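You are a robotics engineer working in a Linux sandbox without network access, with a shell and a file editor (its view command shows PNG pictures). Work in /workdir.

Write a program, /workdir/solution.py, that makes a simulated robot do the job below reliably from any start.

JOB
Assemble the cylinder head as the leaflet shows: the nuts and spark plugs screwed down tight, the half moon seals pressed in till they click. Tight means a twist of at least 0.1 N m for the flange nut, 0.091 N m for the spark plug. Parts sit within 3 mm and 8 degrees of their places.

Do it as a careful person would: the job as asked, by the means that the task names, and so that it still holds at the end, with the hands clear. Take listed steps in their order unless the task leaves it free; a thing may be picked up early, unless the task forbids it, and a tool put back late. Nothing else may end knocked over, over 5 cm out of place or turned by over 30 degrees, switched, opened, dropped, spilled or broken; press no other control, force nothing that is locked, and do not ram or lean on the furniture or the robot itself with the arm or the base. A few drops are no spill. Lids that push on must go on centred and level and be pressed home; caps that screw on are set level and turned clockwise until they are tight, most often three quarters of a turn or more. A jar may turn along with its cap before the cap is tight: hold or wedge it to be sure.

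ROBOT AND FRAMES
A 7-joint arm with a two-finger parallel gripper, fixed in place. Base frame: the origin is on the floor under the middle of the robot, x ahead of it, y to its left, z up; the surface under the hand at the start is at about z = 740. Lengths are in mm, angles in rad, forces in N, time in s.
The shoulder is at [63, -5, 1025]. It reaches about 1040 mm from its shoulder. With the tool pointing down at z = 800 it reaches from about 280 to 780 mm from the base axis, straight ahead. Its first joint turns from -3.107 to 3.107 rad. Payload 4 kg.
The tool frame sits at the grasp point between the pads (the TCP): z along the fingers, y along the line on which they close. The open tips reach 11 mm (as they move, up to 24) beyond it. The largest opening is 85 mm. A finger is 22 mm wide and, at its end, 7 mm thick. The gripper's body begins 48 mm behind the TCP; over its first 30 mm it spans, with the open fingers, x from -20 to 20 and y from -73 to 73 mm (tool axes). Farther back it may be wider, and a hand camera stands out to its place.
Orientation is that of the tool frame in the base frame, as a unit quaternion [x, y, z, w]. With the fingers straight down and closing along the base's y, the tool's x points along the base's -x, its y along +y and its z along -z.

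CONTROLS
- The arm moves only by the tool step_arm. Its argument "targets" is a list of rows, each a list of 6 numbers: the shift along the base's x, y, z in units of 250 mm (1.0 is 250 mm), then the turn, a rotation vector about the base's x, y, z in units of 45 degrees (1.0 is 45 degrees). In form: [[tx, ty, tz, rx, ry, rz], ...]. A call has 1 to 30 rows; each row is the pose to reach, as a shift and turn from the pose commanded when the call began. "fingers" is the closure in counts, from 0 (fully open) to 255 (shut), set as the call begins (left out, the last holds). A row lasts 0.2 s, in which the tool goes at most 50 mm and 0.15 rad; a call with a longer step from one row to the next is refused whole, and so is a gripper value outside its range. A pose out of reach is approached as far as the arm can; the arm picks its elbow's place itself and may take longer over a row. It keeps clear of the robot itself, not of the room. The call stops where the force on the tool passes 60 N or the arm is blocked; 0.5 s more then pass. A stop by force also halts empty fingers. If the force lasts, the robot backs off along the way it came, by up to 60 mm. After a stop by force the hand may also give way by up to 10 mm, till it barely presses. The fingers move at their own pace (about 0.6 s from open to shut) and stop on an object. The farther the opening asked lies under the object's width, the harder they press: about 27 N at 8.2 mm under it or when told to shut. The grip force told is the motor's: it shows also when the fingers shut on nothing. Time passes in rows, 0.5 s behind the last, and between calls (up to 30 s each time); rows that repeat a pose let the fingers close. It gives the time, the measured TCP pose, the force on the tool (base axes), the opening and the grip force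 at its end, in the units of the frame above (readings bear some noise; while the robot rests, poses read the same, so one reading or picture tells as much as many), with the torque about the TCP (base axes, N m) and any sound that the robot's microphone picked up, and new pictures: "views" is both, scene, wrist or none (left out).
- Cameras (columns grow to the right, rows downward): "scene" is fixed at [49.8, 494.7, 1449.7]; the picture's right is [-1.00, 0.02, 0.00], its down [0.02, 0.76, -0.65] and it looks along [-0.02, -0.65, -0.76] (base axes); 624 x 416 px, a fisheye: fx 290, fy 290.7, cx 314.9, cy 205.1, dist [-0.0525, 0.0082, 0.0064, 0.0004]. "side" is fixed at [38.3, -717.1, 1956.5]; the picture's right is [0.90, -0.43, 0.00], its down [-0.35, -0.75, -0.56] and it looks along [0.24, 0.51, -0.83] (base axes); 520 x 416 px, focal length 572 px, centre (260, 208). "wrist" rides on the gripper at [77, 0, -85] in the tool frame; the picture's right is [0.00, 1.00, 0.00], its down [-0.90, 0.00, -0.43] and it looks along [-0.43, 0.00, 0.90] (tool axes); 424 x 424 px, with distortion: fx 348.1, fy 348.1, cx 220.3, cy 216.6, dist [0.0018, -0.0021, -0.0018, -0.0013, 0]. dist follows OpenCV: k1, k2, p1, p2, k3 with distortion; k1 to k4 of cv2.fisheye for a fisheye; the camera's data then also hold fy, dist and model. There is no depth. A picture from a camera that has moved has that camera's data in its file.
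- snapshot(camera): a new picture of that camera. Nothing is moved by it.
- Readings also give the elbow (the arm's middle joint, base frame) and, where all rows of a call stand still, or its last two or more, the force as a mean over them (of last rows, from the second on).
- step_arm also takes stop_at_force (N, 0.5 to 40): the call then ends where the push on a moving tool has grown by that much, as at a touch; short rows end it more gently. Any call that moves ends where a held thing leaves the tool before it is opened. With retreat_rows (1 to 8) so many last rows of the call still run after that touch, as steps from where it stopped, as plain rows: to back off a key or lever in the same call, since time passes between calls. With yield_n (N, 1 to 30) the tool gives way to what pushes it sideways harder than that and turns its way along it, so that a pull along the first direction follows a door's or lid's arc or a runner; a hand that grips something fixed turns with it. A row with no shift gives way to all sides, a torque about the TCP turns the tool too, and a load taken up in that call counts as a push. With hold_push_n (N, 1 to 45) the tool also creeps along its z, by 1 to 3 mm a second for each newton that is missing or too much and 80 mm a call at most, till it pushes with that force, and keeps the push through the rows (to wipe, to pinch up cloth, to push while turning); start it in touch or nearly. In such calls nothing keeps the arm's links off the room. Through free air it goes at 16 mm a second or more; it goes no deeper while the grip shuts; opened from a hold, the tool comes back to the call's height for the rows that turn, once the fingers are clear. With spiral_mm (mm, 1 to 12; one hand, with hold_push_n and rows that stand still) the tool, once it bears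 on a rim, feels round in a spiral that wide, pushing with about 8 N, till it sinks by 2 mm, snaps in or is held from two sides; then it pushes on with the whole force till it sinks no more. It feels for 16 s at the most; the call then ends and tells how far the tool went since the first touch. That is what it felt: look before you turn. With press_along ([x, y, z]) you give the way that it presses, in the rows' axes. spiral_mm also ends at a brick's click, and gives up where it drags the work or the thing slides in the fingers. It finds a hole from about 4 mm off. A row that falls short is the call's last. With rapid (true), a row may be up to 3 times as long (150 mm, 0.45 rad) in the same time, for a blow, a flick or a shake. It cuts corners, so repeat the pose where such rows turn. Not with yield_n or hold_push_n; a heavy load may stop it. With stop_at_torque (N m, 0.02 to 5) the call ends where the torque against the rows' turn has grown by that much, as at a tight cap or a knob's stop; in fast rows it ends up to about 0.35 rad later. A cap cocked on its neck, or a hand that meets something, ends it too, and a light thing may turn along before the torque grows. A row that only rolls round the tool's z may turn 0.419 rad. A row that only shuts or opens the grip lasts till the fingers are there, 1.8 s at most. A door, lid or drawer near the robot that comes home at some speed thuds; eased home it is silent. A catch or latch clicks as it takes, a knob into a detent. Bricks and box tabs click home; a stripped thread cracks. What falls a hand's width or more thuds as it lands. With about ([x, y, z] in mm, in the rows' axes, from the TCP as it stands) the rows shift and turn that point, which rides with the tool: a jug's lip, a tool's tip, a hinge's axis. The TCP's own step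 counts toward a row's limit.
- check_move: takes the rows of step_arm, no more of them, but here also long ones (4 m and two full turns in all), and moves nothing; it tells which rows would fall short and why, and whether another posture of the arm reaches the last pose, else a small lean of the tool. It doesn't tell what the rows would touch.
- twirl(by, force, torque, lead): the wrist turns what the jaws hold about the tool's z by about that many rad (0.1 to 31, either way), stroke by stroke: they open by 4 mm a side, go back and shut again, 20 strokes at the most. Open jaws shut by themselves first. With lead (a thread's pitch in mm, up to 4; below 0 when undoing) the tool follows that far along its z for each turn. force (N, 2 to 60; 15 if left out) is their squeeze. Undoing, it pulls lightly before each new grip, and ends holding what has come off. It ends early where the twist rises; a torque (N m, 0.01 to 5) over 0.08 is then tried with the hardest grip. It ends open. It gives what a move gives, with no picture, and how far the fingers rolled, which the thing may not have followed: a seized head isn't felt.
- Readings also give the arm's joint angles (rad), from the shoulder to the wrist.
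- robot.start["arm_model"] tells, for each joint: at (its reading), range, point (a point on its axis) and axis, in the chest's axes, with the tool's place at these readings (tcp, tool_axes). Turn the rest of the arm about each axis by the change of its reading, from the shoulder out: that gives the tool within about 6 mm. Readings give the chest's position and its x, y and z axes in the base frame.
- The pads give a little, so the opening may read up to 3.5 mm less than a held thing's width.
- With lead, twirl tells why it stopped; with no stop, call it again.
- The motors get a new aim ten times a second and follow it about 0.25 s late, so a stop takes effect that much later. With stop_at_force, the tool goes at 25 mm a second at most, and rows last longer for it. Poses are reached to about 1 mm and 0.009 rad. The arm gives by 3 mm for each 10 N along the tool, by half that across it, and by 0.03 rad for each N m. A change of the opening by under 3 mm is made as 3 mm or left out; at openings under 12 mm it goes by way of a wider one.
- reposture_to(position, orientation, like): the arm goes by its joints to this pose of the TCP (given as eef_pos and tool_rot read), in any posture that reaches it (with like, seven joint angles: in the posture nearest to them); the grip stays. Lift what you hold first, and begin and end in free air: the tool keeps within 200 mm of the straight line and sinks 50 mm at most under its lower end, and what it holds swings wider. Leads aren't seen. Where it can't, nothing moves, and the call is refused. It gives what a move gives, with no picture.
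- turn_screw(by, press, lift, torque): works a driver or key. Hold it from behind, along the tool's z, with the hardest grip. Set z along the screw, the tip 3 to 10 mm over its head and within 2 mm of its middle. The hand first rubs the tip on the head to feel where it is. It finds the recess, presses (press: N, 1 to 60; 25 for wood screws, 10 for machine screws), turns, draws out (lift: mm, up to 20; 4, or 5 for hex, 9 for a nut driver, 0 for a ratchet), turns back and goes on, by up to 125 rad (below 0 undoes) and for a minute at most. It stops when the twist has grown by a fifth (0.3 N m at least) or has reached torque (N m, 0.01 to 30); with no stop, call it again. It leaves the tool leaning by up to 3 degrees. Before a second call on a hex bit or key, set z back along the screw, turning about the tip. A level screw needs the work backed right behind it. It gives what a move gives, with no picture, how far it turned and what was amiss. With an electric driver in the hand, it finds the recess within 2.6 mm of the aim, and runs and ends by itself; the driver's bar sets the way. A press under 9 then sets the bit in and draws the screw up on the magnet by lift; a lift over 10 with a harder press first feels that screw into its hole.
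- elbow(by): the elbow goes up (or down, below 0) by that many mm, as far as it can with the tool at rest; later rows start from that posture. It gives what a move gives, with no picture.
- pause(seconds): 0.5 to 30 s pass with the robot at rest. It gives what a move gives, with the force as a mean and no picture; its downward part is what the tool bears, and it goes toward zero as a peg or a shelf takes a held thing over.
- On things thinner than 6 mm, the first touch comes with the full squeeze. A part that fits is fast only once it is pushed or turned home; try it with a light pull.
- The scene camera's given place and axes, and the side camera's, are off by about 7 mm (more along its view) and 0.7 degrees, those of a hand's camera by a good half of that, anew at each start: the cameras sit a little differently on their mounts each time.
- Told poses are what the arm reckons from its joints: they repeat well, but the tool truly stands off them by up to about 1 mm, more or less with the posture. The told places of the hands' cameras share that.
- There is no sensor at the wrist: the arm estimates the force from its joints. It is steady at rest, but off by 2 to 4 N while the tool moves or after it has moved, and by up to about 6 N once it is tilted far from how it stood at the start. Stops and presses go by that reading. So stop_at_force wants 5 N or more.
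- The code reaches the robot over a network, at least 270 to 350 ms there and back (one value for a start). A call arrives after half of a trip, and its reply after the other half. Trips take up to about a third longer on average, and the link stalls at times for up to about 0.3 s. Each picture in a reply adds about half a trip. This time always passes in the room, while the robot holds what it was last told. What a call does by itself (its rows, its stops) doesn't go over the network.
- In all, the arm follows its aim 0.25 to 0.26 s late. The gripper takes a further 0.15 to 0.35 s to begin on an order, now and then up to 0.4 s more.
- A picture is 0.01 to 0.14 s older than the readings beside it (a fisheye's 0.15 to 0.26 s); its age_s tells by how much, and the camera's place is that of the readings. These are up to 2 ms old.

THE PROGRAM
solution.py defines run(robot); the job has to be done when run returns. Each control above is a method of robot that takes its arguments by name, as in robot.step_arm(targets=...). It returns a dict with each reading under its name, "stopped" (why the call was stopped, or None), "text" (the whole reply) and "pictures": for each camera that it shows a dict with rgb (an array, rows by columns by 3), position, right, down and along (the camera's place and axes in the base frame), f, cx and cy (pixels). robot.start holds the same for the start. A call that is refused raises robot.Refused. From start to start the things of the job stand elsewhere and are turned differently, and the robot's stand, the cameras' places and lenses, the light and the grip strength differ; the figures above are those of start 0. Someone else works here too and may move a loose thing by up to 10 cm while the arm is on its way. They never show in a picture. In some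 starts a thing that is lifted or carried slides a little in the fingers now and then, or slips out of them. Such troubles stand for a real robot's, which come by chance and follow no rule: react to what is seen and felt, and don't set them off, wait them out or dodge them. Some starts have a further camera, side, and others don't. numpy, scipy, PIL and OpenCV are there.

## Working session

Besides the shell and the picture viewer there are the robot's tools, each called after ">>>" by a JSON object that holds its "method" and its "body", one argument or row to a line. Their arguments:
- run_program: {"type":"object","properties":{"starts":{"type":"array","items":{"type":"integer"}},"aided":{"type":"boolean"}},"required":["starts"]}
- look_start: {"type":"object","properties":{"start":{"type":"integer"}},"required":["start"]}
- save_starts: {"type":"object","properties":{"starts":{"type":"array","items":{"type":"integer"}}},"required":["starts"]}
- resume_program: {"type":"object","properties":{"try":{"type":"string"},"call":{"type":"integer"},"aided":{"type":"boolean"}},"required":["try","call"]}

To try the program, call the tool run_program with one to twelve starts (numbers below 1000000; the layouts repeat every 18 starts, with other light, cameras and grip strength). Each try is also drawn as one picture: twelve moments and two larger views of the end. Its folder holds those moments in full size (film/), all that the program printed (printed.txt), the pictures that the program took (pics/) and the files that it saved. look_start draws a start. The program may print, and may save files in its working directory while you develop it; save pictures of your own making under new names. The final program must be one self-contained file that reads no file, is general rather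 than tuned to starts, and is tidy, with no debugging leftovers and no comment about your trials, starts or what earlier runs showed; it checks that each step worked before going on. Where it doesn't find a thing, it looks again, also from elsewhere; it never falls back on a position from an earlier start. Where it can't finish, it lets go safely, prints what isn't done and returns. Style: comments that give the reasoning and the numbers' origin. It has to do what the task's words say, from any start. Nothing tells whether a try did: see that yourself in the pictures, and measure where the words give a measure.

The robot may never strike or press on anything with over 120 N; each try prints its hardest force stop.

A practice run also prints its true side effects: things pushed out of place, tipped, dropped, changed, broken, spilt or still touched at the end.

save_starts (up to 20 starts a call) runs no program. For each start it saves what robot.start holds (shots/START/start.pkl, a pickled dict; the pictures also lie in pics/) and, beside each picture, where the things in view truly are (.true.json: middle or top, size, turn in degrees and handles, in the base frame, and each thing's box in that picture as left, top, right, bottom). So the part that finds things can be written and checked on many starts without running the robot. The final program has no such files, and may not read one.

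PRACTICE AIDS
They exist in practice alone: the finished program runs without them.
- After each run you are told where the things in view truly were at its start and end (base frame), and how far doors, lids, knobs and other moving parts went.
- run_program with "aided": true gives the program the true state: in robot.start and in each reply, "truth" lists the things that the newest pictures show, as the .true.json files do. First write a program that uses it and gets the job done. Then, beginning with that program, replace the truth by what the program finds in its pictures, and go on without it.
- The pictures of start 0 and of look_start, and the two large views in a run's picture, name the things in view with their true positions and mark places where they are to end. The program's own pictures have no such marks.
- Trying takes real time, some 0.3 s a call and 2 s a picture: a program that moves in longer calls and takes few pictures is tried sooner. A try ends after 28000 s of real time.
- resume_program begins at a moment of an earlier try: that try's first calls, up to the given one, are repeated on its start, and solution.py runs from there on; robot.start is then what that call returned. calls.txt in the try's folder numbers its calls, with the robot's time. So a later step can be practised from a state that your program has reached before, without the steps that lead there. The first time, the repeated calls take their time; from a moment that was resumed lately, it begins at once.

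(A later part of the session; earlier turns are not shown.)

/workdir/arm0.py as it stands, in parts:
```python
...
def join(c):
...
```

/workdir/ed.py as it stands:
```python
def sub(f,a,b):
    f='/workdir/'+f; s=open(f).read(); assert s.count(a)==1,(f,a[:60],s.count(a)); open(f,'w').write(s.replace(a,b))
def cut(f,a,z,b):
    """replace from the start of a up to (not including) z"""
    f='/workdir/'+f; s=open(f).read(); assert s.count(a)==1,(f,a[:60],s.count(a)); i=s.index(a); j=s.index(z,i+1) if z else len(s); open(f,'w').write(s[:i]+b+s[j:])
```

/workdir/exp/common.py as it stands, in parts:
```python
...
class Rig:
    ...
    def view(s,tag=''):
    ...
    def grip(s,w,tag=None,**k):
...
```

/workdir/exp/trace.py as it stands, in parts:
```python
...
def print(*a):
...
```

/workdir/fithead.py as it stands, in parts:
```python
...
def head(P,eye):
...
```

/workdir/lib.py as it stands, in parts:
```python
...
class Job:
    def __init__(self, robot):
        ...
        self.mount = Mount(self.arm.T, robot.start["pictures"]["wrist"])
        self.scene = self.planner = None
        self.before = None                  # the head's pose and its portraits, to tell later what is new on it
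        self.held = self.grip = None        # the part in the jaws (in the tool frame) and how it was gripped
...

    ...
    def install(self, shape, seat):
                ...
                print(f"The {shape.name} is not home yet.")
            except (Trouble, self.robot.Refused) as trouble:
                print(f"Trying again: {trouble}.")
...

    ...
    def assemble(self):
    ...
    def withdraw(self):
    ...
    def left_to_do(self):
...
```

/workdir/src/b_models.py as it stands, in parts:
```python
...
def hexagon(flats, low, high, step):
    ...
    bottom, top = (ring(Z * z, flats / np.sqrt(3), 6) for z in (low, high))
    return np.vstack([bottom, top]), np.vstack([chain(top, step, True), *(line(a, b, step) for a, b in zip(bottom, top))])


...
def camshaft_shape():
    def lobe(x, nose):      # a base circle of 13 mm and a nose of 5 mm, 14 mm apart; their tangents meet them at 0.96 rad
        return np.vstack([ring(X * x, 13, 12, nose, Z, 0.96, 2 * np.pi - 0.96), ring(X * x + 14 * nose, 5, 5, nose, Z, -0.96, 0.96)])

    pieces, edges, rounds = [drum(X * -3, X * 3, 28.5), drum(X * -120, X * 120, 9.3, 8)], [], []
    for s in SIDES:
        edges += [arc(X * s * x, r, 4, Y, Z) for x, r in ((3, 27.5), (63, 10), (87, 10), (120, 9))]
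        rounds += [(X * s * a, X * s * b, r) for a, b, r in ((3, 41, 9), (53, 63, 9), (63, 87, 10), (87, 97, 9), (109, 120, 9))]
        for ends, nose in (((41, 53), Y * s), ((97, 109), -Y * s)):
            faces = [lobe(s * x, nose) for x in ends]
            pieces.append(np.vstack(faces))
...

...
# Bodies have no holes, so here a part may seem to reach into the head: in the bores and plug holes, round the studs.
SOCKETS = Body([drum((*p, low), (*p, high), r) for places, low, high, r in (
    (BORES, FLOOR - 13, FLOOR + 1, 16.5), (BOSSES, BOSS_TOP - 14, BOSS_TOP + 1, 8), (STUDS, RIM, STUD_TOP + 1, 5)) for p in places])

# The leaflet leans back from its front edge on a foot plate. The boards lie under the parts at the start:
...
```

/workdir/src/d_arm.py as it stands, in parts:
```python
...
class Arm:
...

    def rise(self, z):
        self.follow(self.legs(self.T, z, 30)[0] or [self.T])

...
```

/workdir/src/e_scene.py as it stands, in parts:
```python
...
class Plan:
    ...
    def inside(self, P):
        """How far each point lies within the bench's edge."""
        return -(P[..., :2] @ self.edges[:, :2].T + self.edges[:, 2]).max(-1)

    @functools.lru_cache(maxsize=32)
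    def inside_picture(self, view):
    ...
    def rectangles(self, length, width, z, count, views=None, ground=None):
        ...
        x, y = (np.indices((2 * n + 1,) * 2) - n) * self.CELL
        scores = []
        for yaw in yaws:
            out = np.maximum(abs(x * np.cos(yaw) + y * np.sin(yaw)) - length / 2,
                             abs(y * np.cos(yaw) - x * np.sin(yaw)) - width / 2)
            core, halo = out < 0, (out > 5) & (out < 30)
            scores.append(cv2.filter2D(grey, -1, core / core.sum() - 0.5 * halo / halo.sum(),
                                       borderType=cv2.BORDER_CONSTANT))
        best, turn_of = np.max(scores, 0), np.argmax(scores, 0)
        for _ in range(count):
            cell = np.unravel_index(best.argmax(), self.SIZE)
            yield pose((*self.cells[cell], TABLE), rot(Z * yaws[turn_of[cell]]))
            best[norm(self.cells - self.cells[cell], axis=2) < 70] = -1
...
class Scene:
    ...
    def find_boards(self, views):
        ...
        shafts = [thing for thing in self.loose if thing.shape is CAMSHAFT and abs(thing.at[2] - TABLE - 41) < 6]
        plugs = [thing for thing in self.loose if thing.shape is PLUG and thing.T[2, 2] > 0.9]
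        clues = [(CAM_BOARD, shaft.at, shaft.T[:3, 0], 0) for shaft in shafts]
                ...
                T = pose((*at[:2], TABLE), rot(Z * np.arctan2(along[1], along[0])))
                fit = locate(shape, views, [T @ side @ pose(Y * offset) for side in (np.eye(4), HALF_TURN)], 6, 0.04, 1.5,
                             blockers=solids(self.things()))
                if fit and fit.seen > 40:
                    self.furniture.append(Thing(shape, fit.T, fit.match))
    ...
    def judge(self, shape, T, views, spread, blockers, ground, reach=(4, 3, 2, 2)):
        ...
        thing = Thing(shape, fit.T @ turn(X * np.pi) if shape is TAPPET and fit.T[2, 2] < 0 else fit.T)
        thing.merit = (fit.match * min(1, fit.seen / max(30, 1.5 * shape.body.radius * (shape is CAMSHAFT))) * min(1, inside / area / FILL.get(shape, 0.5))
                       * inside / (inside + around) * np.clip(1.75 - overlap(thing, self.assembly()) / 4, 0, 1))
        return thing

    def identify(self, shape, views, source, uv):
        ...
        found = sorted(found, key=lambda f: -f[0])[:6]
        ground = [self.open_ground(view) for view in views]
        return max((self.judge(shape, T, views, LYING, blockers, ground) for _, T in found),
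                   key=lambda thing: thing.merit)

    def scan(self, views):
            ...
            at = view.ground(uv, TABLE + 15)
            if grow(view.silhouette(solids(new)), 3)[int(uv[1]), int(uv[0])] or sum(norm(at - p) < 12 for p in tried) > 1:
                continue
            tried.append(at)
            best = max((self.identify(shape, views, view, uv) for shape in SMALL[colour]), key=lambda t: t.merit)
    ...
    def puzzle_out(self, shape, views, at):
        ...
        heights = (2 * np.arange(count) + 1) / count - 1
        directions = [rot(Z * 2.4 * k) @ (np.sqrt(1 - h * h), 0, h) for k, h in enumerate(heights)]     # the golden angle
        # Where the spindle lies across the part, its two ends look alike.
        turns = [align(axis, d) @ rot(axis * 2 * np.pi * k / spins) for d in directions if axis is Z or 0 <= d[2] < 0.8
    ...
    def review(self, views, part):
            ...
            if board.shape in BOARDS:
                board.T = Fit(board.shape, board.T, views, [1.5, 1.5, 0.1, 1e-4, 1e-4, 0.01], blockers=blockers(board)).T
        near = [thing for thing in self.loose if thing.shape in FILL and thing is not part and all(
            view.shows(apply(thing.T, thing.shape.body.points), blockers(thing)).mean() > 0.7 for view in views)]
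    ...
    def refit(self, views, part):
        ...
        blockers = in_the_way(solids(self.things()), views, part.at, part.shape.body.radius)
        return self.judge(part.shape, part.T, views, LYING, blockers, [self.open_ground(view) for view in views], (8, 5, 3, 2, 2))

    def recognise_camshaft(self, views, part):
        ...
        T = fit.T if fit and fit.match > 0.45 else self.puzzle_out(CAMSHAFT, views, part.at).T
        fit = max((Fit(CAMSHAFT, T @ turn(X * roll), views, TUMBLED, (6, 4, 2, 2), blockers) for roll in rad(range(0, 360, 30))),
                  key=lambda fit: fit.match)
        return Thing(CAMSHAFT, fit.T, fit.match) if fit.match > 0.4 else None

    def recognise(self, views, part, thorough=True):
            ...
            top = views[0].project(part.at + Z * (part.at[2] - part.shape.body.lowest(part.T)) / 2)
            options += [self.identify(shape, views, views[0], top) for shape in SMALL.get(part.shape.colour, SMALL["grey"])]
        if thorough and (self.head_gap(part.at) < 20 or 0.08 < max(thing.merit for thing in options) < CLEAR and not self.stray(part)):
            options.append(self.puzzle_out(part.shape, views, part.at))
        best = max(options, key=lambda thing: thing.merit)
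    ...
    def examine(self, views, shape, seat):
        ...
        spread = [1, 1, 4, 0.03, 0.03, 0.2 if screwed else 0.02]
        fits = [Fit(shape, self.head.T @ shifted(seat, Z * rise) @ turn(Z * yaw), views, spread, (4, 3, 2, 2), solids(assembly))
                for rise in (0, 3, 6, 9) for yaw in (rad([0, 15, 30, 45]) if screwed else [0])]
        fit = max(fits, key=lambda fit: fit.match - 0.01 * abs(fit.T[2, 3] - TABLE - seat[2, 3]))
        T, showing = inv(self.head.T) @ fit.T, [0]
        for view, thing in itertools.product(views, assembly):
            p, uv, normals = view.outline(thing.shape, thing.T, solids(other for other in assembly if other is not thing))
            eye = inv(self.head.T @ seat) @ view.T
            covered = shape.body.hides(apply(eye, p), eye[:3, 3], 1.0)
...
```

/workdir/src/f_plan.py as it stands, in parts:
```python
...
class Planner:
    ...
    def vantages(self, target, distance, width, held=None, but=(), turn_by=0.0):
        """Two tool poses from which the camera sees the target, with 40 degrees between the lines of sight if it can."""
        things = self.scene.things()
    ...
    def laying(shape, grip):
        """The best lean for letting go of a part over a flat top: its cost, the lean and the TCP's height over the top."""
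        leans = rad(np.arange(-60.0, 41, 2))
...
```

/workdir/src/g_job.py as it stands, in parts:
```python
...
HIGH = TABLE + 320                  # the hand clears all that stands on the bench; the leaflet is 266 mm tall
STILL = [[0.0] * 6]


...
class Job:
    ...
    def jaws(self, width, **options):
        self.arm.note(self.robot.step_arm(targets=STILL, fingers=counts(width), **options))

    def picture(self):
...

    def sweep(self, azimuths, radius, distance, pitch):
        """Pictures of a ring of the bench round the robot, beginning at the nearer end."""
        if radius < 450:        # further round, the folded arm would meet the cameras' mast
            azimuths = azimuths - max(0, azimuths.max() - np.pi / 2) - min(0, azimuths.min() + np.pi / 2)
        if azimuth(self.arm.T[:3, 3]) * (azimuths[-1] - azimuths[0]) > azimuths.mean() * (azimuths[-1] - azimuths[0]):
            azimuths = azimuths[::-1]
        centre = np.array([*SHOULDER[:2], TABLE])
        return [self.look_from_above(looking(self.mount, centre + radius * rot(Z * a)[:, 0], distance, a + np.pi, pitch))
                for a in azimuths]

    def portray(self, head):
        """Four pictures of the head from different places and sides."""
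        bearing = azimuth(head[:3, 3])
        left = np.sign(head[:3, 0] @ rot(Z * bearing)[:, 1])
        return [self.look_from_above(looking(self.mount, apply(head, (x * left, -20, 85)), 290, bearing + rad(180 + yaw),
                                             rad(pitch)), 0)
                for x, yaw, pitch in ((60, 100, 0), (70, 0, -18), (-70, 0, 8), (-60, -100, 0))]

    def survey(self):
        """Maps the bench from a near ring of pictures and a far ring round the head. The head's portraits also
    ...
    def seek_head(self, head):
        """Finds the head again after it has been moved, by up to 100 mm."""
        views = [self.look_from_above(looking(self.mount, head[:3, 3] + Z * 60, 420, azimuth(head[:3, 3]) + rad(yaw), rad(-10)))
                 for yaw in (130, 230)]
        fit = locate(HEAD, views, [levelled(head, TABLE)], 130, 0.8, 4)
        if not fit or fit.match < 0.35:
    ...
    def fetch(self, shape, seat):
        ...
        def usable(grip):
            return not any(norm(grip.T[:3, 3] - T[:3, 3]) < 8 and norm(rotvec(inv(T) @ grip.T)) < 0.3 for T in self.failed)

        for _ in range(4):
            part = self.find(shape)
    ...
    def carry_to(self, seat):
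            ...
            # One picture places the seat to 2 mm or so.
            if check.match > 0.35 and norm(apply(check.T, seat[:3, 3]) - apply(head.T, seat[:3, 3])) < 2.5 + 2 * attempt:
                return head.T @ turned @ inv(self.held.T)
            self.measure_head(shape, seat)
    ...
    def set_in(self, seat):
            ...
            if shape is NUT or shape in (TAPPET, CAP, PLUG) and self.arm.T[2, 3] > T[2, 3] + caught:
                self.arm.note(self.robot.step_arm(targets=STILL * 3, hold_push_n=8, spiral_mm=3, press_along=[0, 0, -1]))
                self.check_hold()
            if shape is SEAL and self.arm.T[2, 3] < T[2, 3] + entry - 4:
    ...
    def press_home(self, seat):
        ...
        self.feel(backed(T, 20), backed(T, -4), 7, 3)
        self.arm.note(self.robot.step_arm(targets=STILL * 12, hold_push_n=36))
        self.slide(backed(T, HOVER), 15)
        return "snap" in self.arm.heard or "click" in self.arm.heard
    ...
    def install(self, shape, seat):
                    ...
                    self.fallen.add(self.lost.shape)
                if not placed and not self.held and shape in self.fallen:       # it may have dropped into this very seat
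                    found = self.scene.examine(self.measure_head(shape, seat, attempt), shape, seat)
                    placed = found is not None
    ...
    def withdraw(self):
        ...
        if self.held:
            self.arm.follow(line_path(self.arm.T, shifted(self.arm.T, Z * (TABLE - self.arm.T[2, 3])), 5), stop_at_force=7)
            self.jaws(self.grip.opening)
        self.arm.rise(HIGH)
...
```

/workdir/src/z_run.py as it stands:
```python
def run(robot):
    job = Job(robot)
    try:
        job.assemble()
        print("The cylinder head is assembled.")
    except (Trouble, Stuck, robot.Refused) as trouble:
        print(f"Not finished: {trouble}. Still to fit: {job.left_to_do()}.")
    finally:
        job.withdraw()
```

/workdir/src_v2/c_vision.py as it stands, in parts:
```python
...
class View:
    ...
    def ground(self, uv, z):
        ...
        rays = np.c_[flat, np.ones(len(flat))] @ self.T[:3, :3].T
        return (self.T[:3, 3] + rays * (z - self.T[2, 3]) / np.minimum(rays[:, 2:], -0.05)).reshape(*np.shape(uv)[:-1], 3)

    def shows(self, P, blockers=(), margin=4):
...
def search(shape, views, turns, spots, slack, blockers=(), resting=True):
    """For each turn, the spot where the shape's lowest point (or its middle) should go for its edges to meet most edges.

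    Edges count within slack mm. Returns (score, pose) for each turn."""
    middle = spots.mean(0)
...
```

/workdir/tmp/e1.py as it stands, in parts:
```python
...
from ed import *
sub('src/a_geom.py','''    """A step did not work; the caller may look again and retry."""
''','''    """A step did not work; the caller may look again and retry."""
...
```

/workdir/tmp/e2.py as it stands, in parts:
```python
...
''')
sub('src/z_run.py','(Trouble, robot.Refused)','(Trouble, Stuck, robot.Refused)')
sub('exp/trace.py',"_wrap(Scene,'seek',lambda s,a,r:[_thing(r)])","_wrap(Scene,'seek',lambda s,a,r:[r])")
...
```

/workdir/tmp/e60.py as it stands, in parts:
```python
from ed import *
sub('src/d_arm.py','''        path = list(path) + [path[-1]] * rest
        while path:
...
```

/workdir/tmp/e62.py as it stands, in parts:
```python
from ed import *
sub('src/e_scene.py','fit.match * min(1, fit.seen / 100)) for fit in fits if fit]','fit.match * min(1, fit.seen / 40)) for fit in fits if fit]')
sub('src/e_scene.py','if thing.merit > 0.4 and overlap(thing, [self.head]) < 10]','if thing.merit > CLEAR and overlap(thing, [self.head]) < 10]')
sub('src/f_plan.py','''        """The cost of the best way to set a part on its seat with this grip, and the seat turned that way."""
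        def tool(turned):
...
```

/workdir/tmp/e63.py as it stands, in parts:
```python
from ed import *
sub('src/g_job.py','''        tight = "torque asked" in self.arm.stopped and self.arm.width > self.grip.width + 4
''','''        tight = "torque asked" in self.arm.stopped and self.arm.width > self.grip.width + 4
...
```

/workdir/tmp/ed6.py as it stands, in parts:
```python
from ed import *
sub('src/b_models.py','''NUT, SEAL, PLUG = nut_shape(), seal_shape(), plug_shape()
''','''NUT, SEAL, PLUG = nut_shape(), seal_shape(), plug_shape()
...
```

```bash
cd /workdir; cat > tmp/e64.py <<'EOF'
from ed import *
f='src/a_geom.py'
s=open(f).read()
open(f,'w').write('''"""Assembles the cylinder head: tappets, camshaft, bearing caps, flange nuts, half moon seals, spark plugs.

Everything is found with the hand camera, by fitting the edges of solid models to its pictures. A survey maps the
bench and calibrates the camera on the head. Then, for each part in the leaflet's order, the robot measures it from
close by, picks it (first standing it up elsewhere if it lies wrong), feels it into its seat, fastens it and looks
whether it is there. Whatever goes wrong, it looks afresh and goes on from what it sees.
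"""
'''+s.rstrip('\n')+'\n\n\n')
f='src/b_models.py'
sub(f,'''    return np.vstack([bottom, top]), np.vstack([chain(top, step, True), *(line(a, b, step) for a, b in zip(bottom, top))])
''','''    edges = [chain(top, step, True)] + [line(a, b, step) for a, b in zip(bottom, top)]
    return np.vstack([bottom, top]), np.vstack(edges)
''')
sub(f,'''    def lobe(x, nose):      # a base circle of 13 mm and a nose of 5 mm, 14 mm apart; their tangents meet them at 0.96 rad
        return np.vstack([ring(X * x, 13, 12, nose, Z, 0.96, 2 * np.pi - 0.96), ring(X * x + 14 * nose, 5, 5, nose, Z, -0.96, 0.96)])
''','''    def lobe(x, nose):
        """A base circle of 13 mm and a nose of 5 mm, 14 mm apart; their tangents meet them at 0.96 rad."""
        return np.vstack([ring(X * x, 13, 12, nose, Z, 0.96, 2 * np.pi - 0.96),
                          ring(X * x + 14 * nose, 5, 5, nose, Z, -0.96, 0.96)])
''')
sub(f,'''        rounds += [(X * s * a, X * s * b, r) for a, b, r in ((3, 41, 9), (53, 63, 9), (63, 87, 10), (87, 97, 9), (109, 120, 9))]
''','''        rounds += [(X * s * a, X * s * b, r)
                   for a, b, r in ((3, 41, 9), (53, 63, 9), (63, 87, 10), (87, 97, 9), (109, 120, 9))]
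''')
sub(f,'''SOCKETS = Body([drum((*p, low), (*p, high), r) for places, low, high, r in (
    (BORES, FLOOR - 13, FLOOR + 1, 16.5), (BOSSES, BOSS_TOP - 14, BOSS_TOP + 1, 8), (STUDS, RIM, STUD_TOP + 1, 5)) for p in places])
''','''SOCKETS = Body([drum((*p, FLOOR - 13), (*p, FLOOR + 1), 16.5) for p in BORES]
               + [drum((*p, BOSS_TOP - 14), (*p, BOSS_TOP + 1), 8) for p in BOSSES]
               + [drum((*p, RIM), (*p, STUD_TOP + 1), 5) for p in STUDS])
''')
f='src/c_vision.py'
sub(f,'''        return (self.T[:3, 3] + rays * (z - self.T[2, 3]) / np.minimum(rays[:, 2:], -0.05)).reshape(*np.shape(uv)[:-1], 3)
''','''        points = self.T[:3, 3] + rays * (z - self.T[2, 3]) / np.minimum(rays[:, 2:], -0.05)
        return points.reshape(*np.shape(uv)[:-1], 3)
''')
sub(f,'''    """For each turn, the spot where the shape's lowest point (or its middle) should go for its edges to meet most edges.

    Edges count within slack mm. Returns (score, pose) for each turn."""''','''    """For each turn of a shape, the spot at which most of its edges lie within slack mm of the pictures' edges.

    The spots are for its lowest point if it is resting, else for its middle. Returns (score, pose) for each turn."""''')
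f='src/e_scene.py'
sub(f,'''        plugs = [thing for thing in self.loose if thing.shape is PLUG and thing.T[2, 2] > 0.9]''','''        plugs = [thing for thing in self.loose if thing.shape is PLUG and thing.T[2, 2] > 0.9]''')
sub(f,'''                fit = locate(shape, views, [T @ side @ pose(Y * offset) for side in (np.eye(4), HALF_TURN)], 6, 0.04, 1.5,
                             blockers=solids(self.things()))
''','''                guesses = [T @ side @ pose(Y * offset) for side in (np.eye(4), HALF_TURN)]
                fit = locate(shape, views, guesses, 6, 0.04, 1.5, blockers=solids(self.things()))
''')
sub(f,'''        thing.merit = (fit.match * min(1, fit.seen / max(30, 1.5 * shape.body.radius * (shape is CAMSHAFT))) * min(1, inside / area / FILL.get(shape, 0.5))
                       * inside / (inside + around) * np.clip(1.75 - overlap(thing, self.assembly()) / 4, 0, 1))
        return thing
''','''        edges = fit.match * min(1, fit.seen / (180 if shape is CAMSHAFT else 30))       # a few edge points prove little
        colour = min(1, inside / area / FILL.get(shape, 0.5)) * inside / (inside + around)
        thing.merit = edges * colour * np.clip(1.75 - overlap(thing, self.assembly()) / 4, 0, 1)
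        return thing
''')
sub(f,'''            if grow(view.silhouette(solids(new)), 3)[int(uv[1]), int(uv[0])] or sum(norm(at - p) < 12 for p in tried) > 1:
                continue
''','''            explained = grow(view.silhouette(solids(new)), 3)[int(uv[1]), int(uv[0])]
            if explained or sum(norm(at - p) < 12 for p in tried) > 1:
                continue
''')
sub(f,'''        directions = [rot(Z * 2.4 * k) @ (np.sqrt(1 - h * h), 0, h) for k, h in enumerate(heights)]     # the golden angle
''','''        # Steps of the golden angle spread the directions evenly over the sphere.
        directions = [rot(Z * 2.4 * k) @ (np.sqrt(1 - h * h), 0, h) for k, h in enumerate(heights)]
''')
sub(f,'''                board.T = Fit(board.shape, board.T, views, [1.5, 1.5, 0.1, 1e-4, 1e-4, 0.01], blockers=blockers(board)).T
''','''                spread = [1.5, 1.5, 0.1, 1e-4, 1e-4, 0.01]
                board.T = Fit(board.shape, board.T, views, spread, blockers=blockers(board)).T
''')
sub(f,'''        return self.judge(part.shape, part.T, views, LYING, blockers, [self.open_ground(view) for view in views], (8, 5, 3, 2, 2))
''','''        ground = [self.open_ground(view) for view in views]
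        return self.judge(part.shape, part.T, views, LYING, blockers, ground, (8, 5, 3, 2, 2))
''')
sub(f,'''        fit = max((Fit(CAMSHAFT, T @ turn(X * roll), views, TUMBLED, (6, 4, 2, 2), blockers) for roll in rad(range(0, 360, 30))),
                  key=lambda fit: fit.match)
''','''        fit = max((Fit(CAMSHAFT, T @ turn(X * roll), views, TUMBLED, (6, 4, 2, 2), blockers)
                   for roll in rad(range(0, 360, 30))), key=lambda fit: fit.match)
''')
sub(f,'''            options += [self.identify(shape, views, views[0], top) for shape in SMALL.get(part.shape.colour, SMALL["grey"])]
        if thorough and (self.head_gap(part.at) < 20 or 0.08 < max(thing.merit for thing in options) < CLEAR and not self.stray(part)):
''','''            alike = SMALL.get(part.shape.colour, SMALL["grey"])
            options += [self.identify(shape, views, views[0], top) for shape in alike]
        unclear = 0.08 < max(thing.merit for thing in options) < CLEAR and not self.stray(part)
        if thorough and (unclear or self.head_gap(part.at) < 20):       # it may lean on something
''')
sub(f,'''        fits = [Fit(shape, self.head.T @ shifted(seat, Z * rise) @ turn(Z * yaw), views, spread, (4, 3, 2, 2), solids(assembly))
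                for rise in (0, 3, 6, 9) for yaw in (rad([0, 15, 30, 45]) if screwed else [0])]
''','''        guesses = [self.head.T @ shifted(seat, Z * rise) @ turn(Z * yaw)
                   for rise in (0, 3, 6, 9) for yaw in (rad([0, 15, 30, 45]) if screwed else [0])]
        fits = [Fit(shape, T, views, spread, (4, 3, 2, 2), solids(assembly)) for T in guesses]
''')
sub(f,'''            p, uv, normals = view.outline(thing.shape, thing.T, solids(other for other in assembly if other is not thing))
''','''            others = solids(other for other in assembly if other is not thing)
            p, uv, normals = view.outline(thing.shape, thing.T, others)
''')
f='src/f_plan.py'
sub(f,'''        """Two tool poses from which the camera sees the target, with 40 degrees between the lines of sight if it can."""''',
'''        """Two tool poses from which the camera sees the target, if it can with 40 degrees between the views."""''')
sub(f,'''        """The best lean for letting go of a part over a flat top: its cost, the lean and the TCP's height over the top."""''',
'''        """The best lean for letting go of a part on a flat top: (cost, lean, the TCP's height over the top)."""''')
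f='src/g_job.py'
cut(f,'    def sweep(self, azimuths','    def survey(self)','''    def sweep(self, azimuths, radius, distance, pitch):
        """Pictures of a ring of the bench round the robot, beginning at the nearer end."""
        if radius < 450:        # further round, the folded arm would meet the cameras' mast
            azimuths = azimuths - max(0, azimuths.max() - np.pi / 2) - min(0, azimuths.min() + np.pi / 2)
        azimuths = sorted(azimuths, reverse=bool(azimuth(self.arm.T[:3, 3]) > azimuths.mean()))
        targets = [np.array([*SHOULDER[:2], TABLE]) + radius * rot(Z * a)[:, 0] for a in azimuths]
        return [self.look_from_above(looking(self.mount, p, distance, azimuth(p) + np.pi, pitch)) for p in targets]

    def portray(self, head):
        """Four pictures of the head from different places and sides."""
        bearing = azimuth(head[:3, 3])
        left = np.sign(head[:3, 0] @ rot(Z * bearing)[:, 1])
        poses = [looking(self.mount, apply(head, (x * left, -20, 85)), 290, bearing + rad(180 + yaw), rad(pitch))
                 for x, yaw, pitch in ((60, 100, 0), (70, 0, -18), (-70, 0, 8), (-60, -100, 0))]
        return [self.look_from_above(T, 0) for T in poses]

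''')
sub(f,'''        views = [self.look_from_above(looking(self.mount, head[:3, 3] + Z * 60, 420, azimuth(head[:3, 3]) + rad(yaw), rad(-10)))
                 for yaw in (130, 230)]
''','''        p = head[:3, 3] + Z * 60
        views = [self.look_from_above(looking(self.mount, p, 420, azimuth(p) + yaw, rad(-10)))
                 for yaw in rad([130, 230])]
''')
sub(f,'''            return not any(norm(grip.T[:3, 3] - T[:3, 3]) < 8 and norm(rotvec(inv(T) @ grip.T)) < 0.3 for T in self.failed)
''','''            return not any(norm(grip.T[:3, 3] - T[:3, 3]) < 8 and norm(rotvec(inv(T) @ grip.T)) < 0.3
                           for T in self.failed)
''')
sub(f,'''            if check.match > 0.35 and norm(apply(check.T, seat[:3, 3]) - apply(head.T, seat[:3, 3])) < 2.5 + 2 * attempt:
''','''            moved = norm(apply(check.T, seat[:3, 3]) - apply(head.T, seat[:3, 3]))
            if check.match > 0.35 and moved < 2.5 + 2 * attempt:
''')
sub(f,'''                self.arm.note(self.robot.step_arm(targets=STILL * 3, hold_push_n=8, spiral_mm=3, press_along=[0, 0, -1]))
''','''                self.arm.stand(3, hold_push_n=8, spiral_mm=3, press_along=[0, 0, -1])
''')
sub(f,'''        self.arm.note(self.robot.step_arm(targets=STILL * 12, hold_push_n=36))
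''','''        self.arm.stand(12, hold_push_n=36)
''')
sub(f,'''        self.arm.note(self.robot.step_arm(targets=STILL, fingers=counts(width), **options))
''','''        self.arm.stand(1, fingers=counts(width), **options)
''')
sub(f,'''STILL = [[0.0] * 6]
''','')
sub(f,'''                if not placed and not self.held and shape in self.fallen:       # it may have dropped into this very seat
''','''                if not placed and not self.held and shape in self.fallen:       # it may have dropped into this seat
''')
sub(f,'''            self.arm.follow(line_path(self.arm.T, shifted(self.arm.T, Z * (TABLE - self.arm.T[2, 3])), 5), stop_at_force=7)
''','''            down = shifted(self.arm.T, Z * (TABLE - self.arm.T[2, 3]))
            self.arm.follow(line_path(self.arm.T, down, 5), stop_at_force=7)
''')
sub('src/d_arm.py','''    def rise(self, z):
''','''    def stand(self, rows, **options):
        """Rows that stand still, while the jaws or a press do their work."""
        self.note(self.robot.step_arm(targets=[[0.0] * 6] * rows, **options))

    def rise(self, z):
''')
EOF
./py tmp/e64.py; python build.py; awk 'length>120{print FILENAME":"FNR": "length}' solution.py; python tmp/unused.py; grep -n -B4 "^# ------------" solution.py | cut -c1-100 | head -70
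```

```text
def run
13-import numpy as np
14-from scipy.spatial import ConvexHull
15-from scipy.spatial.transform import Rotation
16-
17:# ---------------------------------------------------------------- geometry
--
153-        leave = np.minimum.reduceat(np.where(slope >= 0, cross, 1), self.firsts)
154-        return (np.maximum(enter, 0) < np.minimum(leave, 1)).any(0)
155-
156-
157:# ---------------------------------------------------------------- the things
--
352-             box((30, 103), (-23, 23), (-125, -76)), box((-53, -30), (-25, 25), (-130, -75)),
353-             box((30, 90), (-47, 47), (-175, -145)), drum(Z * -140, Z * -310, 48)])
354-
355-
356:# ---------------------------------------------------------------- seeing
--
583-
584-
585-
586-
587:# ---------------------------------------------------------------- the arm
--
722-        return [polar_path(c, d, step) if norm(c - d) > 0.5 or c is up else []
723-                for c, d in ((a, up), (up, down), (down, b))]
724-
725-
726:# ---------------------------------------------------------------- the bench
--
1228-        while len(marks) < 3 and score.max() > CREDIBLE:
1229-            marks.append(Thing(shape, pose(P[score.argmax()]), score.max()))
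1230-            score[norm(P - marks[-1].at, axis=1) < 22] = 0
1231-        return marks
1232:# ---------------------------------------------------------------- planning
--
1528-            cramped = lying and clearance(things, pose(part[:3, 3] + Z * 40, heading(top, rad(-
1529-            return self.effort(T, grip) + 3 * cramped
1530-
1531-        return cheapest(options, surcharge)[1]
1532:# ---------------------------------------------------------------- the job
```

```bash
cd /workdir; cat > build.py <<'EOF'
import sys,glob
lib='\n\n\n'.join(open(f).read().strip('\n') for f in sorted(glob.glob('/workdir/src/[a-y]_*.py')))+'\n'
open('/workdir/lib.py','w').write(lib)
open('/workdir/solution.py','w').write(lib+'\n\n'+open('/workdir/src/z_run.py').read().strip('\n')+'\n'+''.join(open(f).read() for f in sys.argv[1:]))
EOF
cat > tmp/e65.py <<'EOF'
from ed import *
f='src/g_job.py'
s=open(f).read().replace('except (Trouble, self.robot.Refused) as trouble','except self.mishaps as trouble'); open(f,'w').write(s)
sub(f,'''        self.scene = self.planner = None
''','''        self.mishaps = Trouble, robot.Refused, ValueError       # the last from a picture with nothing in it to fit
        self.scene = self.planner = None
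''')
open('src/z_run.py','w').write('''def run(robot):
    job = Job(robot)
    try:
        job.assemble()
        print("The cylinder head is assembled.")
    except Exception as trouble:        # whatever the cause, the hand lets go safely
        print(f"Not finished: {trouble}. Still to fit: {job.left_to_do()}.")
    job.withdraw()
''')
EOF
./py tmp/e65.py; python build.py; for f in runs/0{11,13,14,17,24}_*/log.txt; do grep -a -B1 "^!!.*slipped" $f | grep -a "^#" | sed "s|^|$(echo $f | cut -d/ -f2) |; s/  */ /g" | cut -c1-260; done
```

```text
013_start4 #22 103s go<carry_to<set_in 22 [295.1 -91.9 58.6] F [-0.6 2.2 1.9] w 16.4 PIC stopped in row 1: the held thing left the tool
013_start4 #87 314s go<put_down<recover 3 [-123.9 126.4 67.9] F [1.7 2.8 0.5] w 15.6 stopped in row 1: the held thing left the tool
014_start16 #101 354s go<carry_to<set_in 23 [-225.7 -18.2 153.6] F [ 1.3 -0.6 -0.7] w 55.9 PIC heard: thud stopped in row 11: the held thing left the tool
017_start8 #77 269s pick<fetch 3 [249.3 76.3 82.7] F [-0.6 0.9 1.1] w 0.0 stopped in row 3: the held thing left the tool
024_start19 #104 367s pick<fetch 3 [387.8 10.6 42.7] F [-0.4 1.2 1.6] w 56.4 stopped in row 3: the held thing left the tool
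024_start19 #156 525s go<put_down<fetch 30 [ 379.1 -235.4 100.2] F [-0.8 0.4 -0.1] w 0.0 stopped in row 3: the held thing left the tool
024_start34 #168 733s pick<fetch 3 [-301.8 -26.4 42.8] F [ 1.4 0.3 -0.9] w 0.0 stopped in row 3: the held thing left the tool
```

```bash
cd /workdir; python build.py exp/trace.py; cp -r src src_bak_0345
```

```text
(no output)
```

>>> {"method": "run_program", "body": {
  "starts": [24,18,20,21,23,27,28,29],
  "aided": true
}}

```text
start 24: the simulator could not run this start; take another

start 18: the program ran to its end; ended at 1919 s after 285 calls; force stops 0; side effects: none; picture: runs/036_start18/film.png
truly, at the start (base frame, mm): cylinder head middle [389.0, 34.0, 803.0], turned 97.0 degrees; bucket tappet middle [406.0, 336.0, 761.0], turned -175.0 degrees; bucket tappet middle [404.0, 292.0, 761.0], turned -95.0 degrees; bucket tappet middle [475.0, 357.0, 761.0], turned -95.0 degrees; bucket tappet middle [451.0, 296.0, 761.0], turned 65.0 degrees; camshaft middle [450.0, -235.0, 781.0], turned 0.0 degrees; cam bearing cap middle [284.0, -329.0, 749.0], turned 0.0 degrees; cam bearing cap middle [532.0, -311.0, 758.0], turned -112.0 degrees; flange nut middle [456.0, -331.0, 754.0], turned -54.0 degrees; flange nut middle [577.0, -358.0, 754.0], turned -117.0 degrees; flange nut middle [374.0, -426.0, 745.0], turned -72.0 degrees; flange nut middle [541.0, -83.0, 745.0], turned 86.0 degrees; spark plug middle [335.0, 369.0, 782.0], turned -95.0 degrees; spark plug middle [329.0, 299.0, 782.0], turned -95.0 degrees; half moon seal middle [524.0, 219.0, 748.0], turned -94.0 degrees; half moon seal middle [581.0, 113.0, 749.0], turned 129.0 degrees
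truly, at the end (base frame, mm): cylinder head middle [389.0, 34.0, 803.0], turned 97.0 degrees; bucket tappet middle [377.0, -71.0, 813.0], turned 44.0 degrees; bucket tappet middle [371.0, -15.0, 813.0], turned 135.0 degrees; bucket tappet middle [360.0, 78.0, 813.0], turned -47.0 degrees; bucket tappet middle [354.0, 134.0, 813.0], turned 126.0 degrees; camshaft middle [366.0, 31.0, 838.0], turned 97.0 degrees; cam bearing cap middle [356.0, 106.0, 847.0], turned 97.0 degrees; cam bearing cap middle [374.0, -44.0, 847.0], turned -83.0 degrees; flange nut middle [332.0, 103.0, 862.0], turned -14.0 degrees; flange nut middle [349.0, -46.0, 862.0], turned -132.0 degrees; flange nut middle [399.0, -40.0, 862.0], turned -69.0 degrees; flange nut middle [382.0, 109.0, 862.0], turned 110.0 degrees; spark plug middle [458.0, -18.0, 827.0], turned -141.0 degrees; spark plug middle [444.0, 101.0, 827.0], turned -141.0 degrees; half moon seal middle [383.0, -119.0, 830.0], turned 97.0 degrees; half moon seal middle [348.0, 181.0, 830.0], turned -84.0 degrees
1916s #284 The cylinder head is assembled.
1919s #285 end

start 20: the program ran to its end; ended at 1999 s after 309 calls; force stops 0; side effects: none; picture: runs/036_start20/film.png
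truly, at the start (base frame, mm): cylinder head middle [470.0, 350.0, 803.0], turned -83.0 degrees; bucket tappet middle [227.0, 559.0, 761.0], turned 41.0 degrees; bucket tappet middle [276.0, 523.0, 761.0], turned -45.0 degrees; bucket tappet middle [272.0, 619.0, 761.0], turned -45.0 degrees; bucket tappet middle [322.0, 569.0, 761.0], turned -45.0 degrees; camshaft middle [661.0, 187.0, 781.0], turned 45.0 degrees; cam bearing cap middle [738.0, -53.0, 749.0], turned 104.0 degrees; cam bearing cap middle [728.0, 46.0, 758.0], turned -73.0 degrees; flange nut middle [682.0, 119.0, 754.0], turned 134.0 degrees; flange nut middle [597.0, 13.0, 745.0], turned -170.0 degrees; flange nut middle [754.0, 204.0, 754.0], turned -124.0 degrees; flange nut middle [797.0, 3.0, 745.0], turned 76.0 degrees; spark plug middle [173.0, 520.0, 782.0], turned -45.0 degrees; spark plug middle [223.0, 470.0, 782.0], turned -45.0 degrees; half moon seal middle [169.0, 650.0, 749.0], turned 151.0 degrees; half moon seal middle [356.0, 741.0, 749.0], turned 175.0 degrees
truly, at the end (base frame, mm): cylinder head middle [470.0, 350.0, 803.0], turned -83.0 degrees; bucket tappet middle [506.0, 250.0, 813.0], turned 68.0 degrees; bucket tappet middle [488.0, 399.0, 813.0], turned -23.0 degrees; bucket tappet middle [482.0, 455.0, 813.0], turned -19.0 degrees; bucket tappet middle [499.0, 306.0, 813.0], turned -12.0 degrees; camshaft middle [494.0, 353.0, 838.0], turned 97.0 degrees; cam bearing cap middle [502.0, 278.0, 847.0], turned -83.0 degrees; cam bearing cap middle [485.0, 427.0, 847.0], turned 97.0 degrees; flange nut middle [478.0, 275.0, 862.0], turned 170.0 degrees; flange nut middle [527.0, 281.0, 862.0], turned 155.0 degrees; flange nut middle [460.0, 424.0, 862.0], turned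 -10.0 degrees; flange nut middle [510.0, 430.0, 862.0], turned 170.0 degrees; spark plug middle [415.0, 283.0, 827.0], turned -81.0 degrees; spark plug middle [401.0, 402.0, 827.0], turned -85.0 degrees; half moon seal middle [476.0, 502.0, 830.0], turned 97.0 degrees; half moon seal middle [511.0, 202.0, 830.0], turned 97.0 degrees
1479s #222 Trying again: the half moon seal is no longer where it was.
1996s #308 The cylinder head is assembled.
1998s #309 end

start 21: the program ran to its end; ended at 1850 s after 279 calls; force stops 0; side effects: none; picture: runs/036_start21/film.png
truly, at the start (base frame, mm): cylinder head middle [410.0, -17.0, 803.0], turned -92.0 degrees; bucket tappet middle [405.0, 330.0, 761.0], turned 56.0 degrees; bucket tappet middle [415.0, 260.0, 761.0], turned -92.0 degrees; bucket tappet middle [481.0, 329.0, 761.0], turned -92.0 degrees; bucket tappet middle [468.0, 286.0, 761.0], turned -102.0 degrees; camshaft middle [450.0, -235.0, 781.0], turned 0.0 degrees; cam bearing cap middle [409.0, -447.0, 749.0], turned 140.0 degrees; cam bearing cap middle [396.0, -332.0, 758.0], turned -99.0 degrees; flange nut middle [495.0, -307.0, 754.0], turned 150.0 degrees; flange nut middle [543.0, 66.0, 745.0], turned -79.0 degrees; flange nut middle [338.0, -370.0, 754.0], turned -40.0 degrees; flange nut middle [533.0, -463.0, 745.0], turned -12.0 degrees; spark plug middle [342.0, 332.0, 782.0], turned -92.0 degrees; spark plug middle [340.0, 262.0, 782.0], turned -92.0 degrees; half moon seal middle [422.0, 199.0, 750.0], turned -178.0 degrees; half moon seal middle [275.0, 236.0, 749.0], turned 38.0 degrees
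truly, at the end (base frame, mm): cylinder head middle [410.0, -17.0, 803.0], turned -92.0 degrees; bucket tappet middle [433.0, -65.0, 813.0], turned -74.0 degrees; bucket tappet middle [436.0, 29.0, 813.0], turned -41.0 degrees; bucket tappet middle [431.0, -121.0, 813.0], turned 143.0 degrees; bucket tappet middle [437.0, 85.0, 813.0], turned -54.0 degrees; camshaft middle [434.0, -18.0, 838.0], turned 88.0 degrees; cam bearing cap middle [432.0, -94.0, 847.0], turned 88.0 degrees; cam bearing cap middle [437.0, 57.0, 847.0], turned 89.0 degrees; flange nut middle [457.0, -94.0, 862.0], turned 160.0 degrees; flange nut middle [461.0, 56.0, 862.0], turned -80.0 degrees; flange nut middle [411.0, 58.0, 862.0], turned 41.0 degrees; flange nut middle [407.0, -92.0, 862.0], turned -17.0 degrees; spark plug middle [350.0, 44.0, 827.0], turned -151.0 degrees; spark plug middle [346.0, -75.0, 827.0], turned -122.0 degrees; half moon seal middle [430.0, -169.0, 830.0], turned 88.0 degrees; half moon seal middle [439.0, 133.0, 830.0], turned -92.0 degrees
1847s #278 The cylinder head is assembled.
1850s #279 end

start 23: the program ran to its end; ended at 1944 s after 298 calls; force stops 0; side effects: none; picture: runs/036_start23/film.png
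truly, at the start (base frame, mm): cylinder head middle [358.0, -60.0, 803.0], turned -97.0 degrees; bucket tappet middle [365.0, 245.0, 761.0], turned -90.0 degrees; bucket tappet middle [370.0, 191.0, 761.0], turned 26.0 degrees; bucket tappet middle [430.0, 245.0, 761.0], turned -90.0 degrees; bucket tappet middle [430.0, 175.0, 761.0], turned -90.0 degrees; camshaft middle [400.0, -335.0, 781.0], turned 0.0 degrees; cam bearing cap middle [290.0, -569.0, 749.0], turned 7.0 degrees; cam bearing cap middle [494.0, -424.0, 758.0], turned -30.0 degrees; flange nut middle [435.0, -431.0, 754.0], turned 78.0 degrees; flange nut middle [512.0, -175.0, 745.0], turned -156.0 degrees; flange nut middle [553.0, -512.0, 745.0], turned -66.0 degrees; flange nut middle [407.0, -550.0, 745.0], turned -136.0 degrees; spark plug middle [290.0, 245.0, 782.0], turned -90.0 degrees; spark plug middle [290.0, 175.0, 782.0], turned -90.0 degrees; half moon seal middle [216.0, 234.0, 749.0], turned 180.0 degrees; half moon seal middle [570.0, 148.0, 749.0], turned -15.0 degrees
truly, at the end (base frame, mm): cylinder head middle [358.0, -60.0, 803.0], turned -97.0 degrees; bucket tappet middle [369.0, -165.0, 813.0], turned 117.0 degrees; bucket tappet middle [395.0, 39.0, 813.0], turned 75.0 degrees; bucket tappet middle [376.0, -109.0, 813.0], turned 132.0 degrees; bucket tappet middle [388.0, -16.0, 813.0], turned -33.0 degrees; camshaft middle [382.0, -63.0, 838.0], turned 83.0 degrees; cam bearing cap middle [373.0, -137.0, 847.0], turned -97.0 degrees; cam bearing cap middle [392.0, 12.0, 847.0], turned 82.0 degrees; flange nut middle [348.0, -134.0, 862.0], turned 97.0 degrees; flange nut middle [397.0, -141.0, 862.0], turned -147.0 degrees; flange nut middle [367.0, 15.0, 862.0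], turned -24.0 degrees; flange nut middle [416.0, 8.0, 862.0], turned -88.0 degrees; spark plug middle [304.0, 7.0, 827.0], turned -157.0 degrees; spark plug middle [289.0, -112.0, 827.0], turned -157.0 degrees; half moon seal middle [363.0, -213.0, 830.0], turned 83.0 degrees; half moon seal middle [401.0, 87.0, 830.0], turned 83.0 degrees
1941s #297 The cylinder head is assembled.
1944s #298 end

start 27: the simulator could not run this start; take another

start 28: the simulator could not run this start; take another

start 29: the simulator could not run this start; take another
```

```bash
cd /workdir; ls -la runs | tail -12; for s in 24 27 28 29; do ls runs/036_start$s 2>/dev/null | wc -l; tail -n 3 runs/036_start$s/log.txt 2>/dev/null | cut -c1-250; done; df -h /workdir | tail -1; free -m; du -sh runs
```

```text
drwxr-xr-x  4 agent agent  4096 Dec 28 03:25 032_start26
drwxr-xr-x  4 agent agent  4096 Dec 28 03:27 033_start26
drwxr-xr-x  4 agent agent  4096 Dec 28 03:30 034_start26
drwxr-xr-x  4 agent agent  4096 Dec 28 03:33 035_start26
drwxr-xr-x  4 agent agent  4096 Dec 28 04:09 036_start18
drwxr-xr-x  4 agent agent  4096 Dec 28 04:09 036_start20
drwxr-xr-x  4 agent agent  4096 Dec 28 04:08 036_start21
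drwxr-xr-x  4 agent agent  4096 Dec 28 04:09 036_start23
drwxr-xr-x  4 agent agent  4096 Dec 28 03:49 036_start24
drwxr-xr-x  4 agent agent  4096 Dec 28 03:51 036_start27
drwxr-xr-x  4 agent agent  4096 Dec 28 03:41 036_start28
drwxr-xr-x  4 agent agent  4096 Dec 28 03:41 036_start29
89
#144 496s look_from_above<portray<<lambda> 15 {'fingers': 0} [-68.4 -25.1 259.9] F [ 1.4  0.  -0.4] w 85.1 PIC
#145 499s look_from_above<portray<<lambda> 6 {'fingers': 0} [ 81.4  52.4 243.2] F [ 0.6 -1.3  0.6] w 85.1 PIC
#146 503s look_from_above<portray<<lambda> 14 {'fingers': 0} [107.4 -36.7 252.3] F [ 0.3 -1.4 -0.9] w 85.1 PIC
84
   in_hand (0.0s cpu): [-0.2 -0.1  0.6  0.4  0.4 -0. ] m0.72 TRUE d=[ 1.  -0.2 -0. ] yaw -142.0 tilt 0
#127 439s pick<fetch 3  [481.7  81.5  32.7] F [ 0.3  1.9 -2.6] w 68.1 
#128 446s go<carry_to<set_in 27  [ 76.   -0.  147.8] F [-1.6  0.5 -0.4] w 68.1 PIC
80
#125 444s release<put_down<fetch 4  [ 42.7 134.8  37.5] F [ 4.5 -1.3 -4.9] w 78.1 
#126 449s go<look<look_closely 24 {'fingers': 0} [ 82.5 136.   96.1] F [ 2.4  0.7 -0.1] w 85.2 PIC
#127 453s go<look<look_closely 13 {'fingers': 0} [ 51.8 131.3  93.1] F [ 1.9  1.1 -1.6] w 85.2 PIC
79
#123 428s set_in 4 {'stop_at_force': 12} [ 74.8  -0.4 134.7] F [-1.1  1.8  2. ] w 68.0 
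#124 432s set_in 13 {'stop_at_force': 6} [ 75.2   0.3 101.7] F [0.3 1.  4.1] w 68.0 
#125 434s jaws<release<fasten 1 {'fingers': 22} [ 75.2   0.3 105.1] F [0.1 0.6 0.6] w 78.5  mean force: [0.59, 0.34, 0.54]
/dev/vda        252G  9.9G   72G  13% /
               total        used        free      shared  buff/cache   available
Mem:            3984         382        3093          13         751        3602
Swap:              0           0           0
8.4G	runs
```

```bash
cd /workdir; cat > tmp/e66.py <<'EOF'
from ed import *
f='src/e_scene.py'
sub(f,'''        return -(P[..., :2] @ self.edges[:, :2].T + self.edges[:, 2]).max(-1)
''','''        return -functools.reduce(np.maximum, (P[..., 0] * a + P[..., 1] * b + c for a, b, c in self.edges))
''')
sub(f,'@functools.lru_cache(maxsize=32)','@functools.lru_cache(maxsize=4)')
sub(f,'''        scores = []
        for yaw in yaws:
''','''        scores = np.zeros((len(yaws), *self.SIZE), np.float32)
        for score, yaw in zip(scores, yaws):
''')
sub(f,'''            scores.append(cv2.filter2D(grey, -1, core / core.sum() - 0.5 * halo / halo.sum(),
                                       borderType=cv2.BORDER_CONSTANT))
        best, turn_of = np.max(scores, 0), np.argmax(scores, 0)
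''','''            kernel = core / core.sum() - 0.5 * halo / halo.sum()
            score[:] = cv2.filter2D(grey, -1, kernel, borderType=cv2.BORDER_CONSTANT)
        best = scores.max(0)
''')
sub(f,'rot(Z * yaws[turn_of[cell]])','rot(Z * yaws[scores[:, cell[0], cell[1]].argmax()])')
EOF
./py tmp/e66.py; python build.py; ./py exp/t49.py 036_start18; ./py exp/t31.py 036_start18 036_start24 036_start27; rm -rf runs/00[2-5]_* runs/02[5-9]_* runs/03[0-5]_*
```

```text
import               now 0 peak 0 rss 81 maxrss 80
views                now 41 peak 44 rss 124 maxrss 124
wood                 now 62 peak 76 rss 153 maxrss 160
head                 now 85 peak 130 rss 219 maxrss 219
cal                  now 85 peak 90 rss 219 maxrss 219
leaflet              now 126 peak 167 rss 255 maxrss 255
stock                now 168 peak 210 rss 299 maxrss 299
scans                now 206 peak 249 rss 342 maxrss 342
puzzle camshaft      now 187 peak 216 rss 342 maxrss 342
puzzle bearing cap   now 187 peak 209 rss 343 maxrss 343
puzzle spark plug    now 187 peak 203 rss 343 maxrss 343
puzzle half moon seal now 187 peak 199 rss 343 maxrss 343
changes              now 187 peak 216 rss 344 maxrss 343
changes              now 187 peak 216 rss 344 maxrss 343
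036_start18 15 match 0.63 24s [("camshaft's board", np.float64(0.63)), ("plugs' board", np.float64(0.8))]
   FALSE half moon seal [366. 661. 744.] m0.38 credit -0.09
   FALSE spark plug [622. 677. 756.] m0.34 credit -0.32
   FALSE bearing cap [ 643. -137.  747.] m0.31 credit 0.31
   least credit [np.float64(0.41), np.float64(0.42), np.float64(0.44)]
036_start24 15 match 0.78 19s [('leaflet', np.float64(0.88)), ("camshaft's board", np.float64(0.72)), ("plugs' board", np.float64(0.93))]
   FALSE half moon seal [-71. 731. 752.] m0.38 credit -0.23
   least credit [np.float64(0.64), np.float64(0.64), np.float64(0.65)]
036_start27 15 match 0.77 22s [('leaflet', np.float64(0.87)), ("camshaft's board", np.float64(0.76)), ("plugs' board", np.float64(0.88))]
   FALSE half moon seal [367. 664. 751.] m0.37 credit -0.13
   least credit [np.float64(0.58), np.float64(0.58), np.float64(0.62)]
```

```bash
cd /workdir; grep -a "^      leaflet\|survey (" runs/036_*/log.txt | cut -c1-200; ./py exp/t48.py 036_start18 036_start20 036_start21 036_start23 036_start28 036_start29
```

```text
runs/036_start18/log.txt:   survey (52.3s cpu): [1.  5.2 3.2 0.3 0.3 0. ] 
runs/036_start18/log.txt:      leaflet [627.5 -35.4 739.8  -0.   -0.  -87.7] m0.81  
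runs/036_start20/log.txt:   survey (37.2s cpu): [-3.3 -0.2  1.4  0.3  0.   0.1] 
runs/036_start20/log.txt:      leaflet [585.5 510.5 740.    0.    0.  -48.3] m0.65  
runs/036_start21/log.txt:   survey (48.1s cpu): [ 0.8  4.4 -0.8  0.2  0.1 -0.1] 
runs/036_start21/log.txt:      leaflet [629.  -13.8 739.9  -0.    0.  -89.5] m0.90  
runs/036_start23/log.txt:   survey (45.4s cpu): [ 2.4  3.9 -2.3  0.4  0.  -0.2] 
runs/036_start23/log.txt:      leaflet [ 568.3 -122.7  740.     0.    -0.   -90.6] m0.89  
runs/036_start24/log.txt:   survey (37.2s cpu): [-2.1  1.8  1.4  0.2 -0.2 -0.3] 
runs/036_start24/log.txt:      leaflet [575.7 444.5 739.9  -0.   -0.  -43.2] m0.88  
runs/036_start27/log.txt:   survey (45.0s cpu): [ 1.7  3.7 -5.  -0.  -0.3  0.3] 
runs/036_start27/log.txt:      leaflet [624.3  24.4 739.9  -0.   -0.  -89.7] m0.87  
runs/036_start28/log.txt:   survey (41.8s cpu): [-1.4  2.2 -5.  -0.1  0.3  0.2] 
runs/036_start28/log.txt:      leaflet [652.6 373.2 739.9  -0.   -0.  -42.8] m0.84  
runs/036_start29/log.txt:   survey (45.8s cpu): [ 2.4  1.6 -1.3  0.3 -0.1 -0.2] 
runs/036_start29/log.txt:      leaflet [549.2 479.6 739.9  -0.    0.  -47.7] m0.92  
036_start18 []
      [-103. -339.  176.] 0.37 35 0
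      [ -73. -221.  168.] 0.17 86 0
      [-102. -249. -174.] 0.2 71 0
036_start20 [(array([-146.,  110.,   35.]), 0.65)]
      [-146.  111.   35.] 0.87 30 0
      [-106.  100.   52.] 0.17 49 9
      [-40. 416. 102.] 0.28 44 0
036_start21 [(array([-10., 195.,   2.]), 0.9)]
      [-10. 195.   2.] 0.9 71 0
      [ -6. 185.   4.] 0.43 73 0
      [-11. 194.   2.] 0.92 38 0
036_start23 [(array([ 37., 192.,   7.]), 0.89)]
      [ 37. 191.   7.] 0.83 136 0
      [ 37. 191.   7.] 0.89 93 0
      [ 37. 191.   7.] 0.83 136 0
036_start28 [(array([ 17., 212.,   6.]), 0.84)]
      [ 17. 213.   6.] 0.89 37 0
      [ 17. 214.   6.] 0.83 51 0
      [ 17. 213.   6.] 0.89 37 0
036_start29 [(array([ 10., 174.,  -3.]), 0.92)]
      [ 10. 174.  -3.] 0.93 58 0
      [ 10. 174.  -3.] 0.93 58 0
      [ 10. 174.  -3.] 0.93 33 0
```

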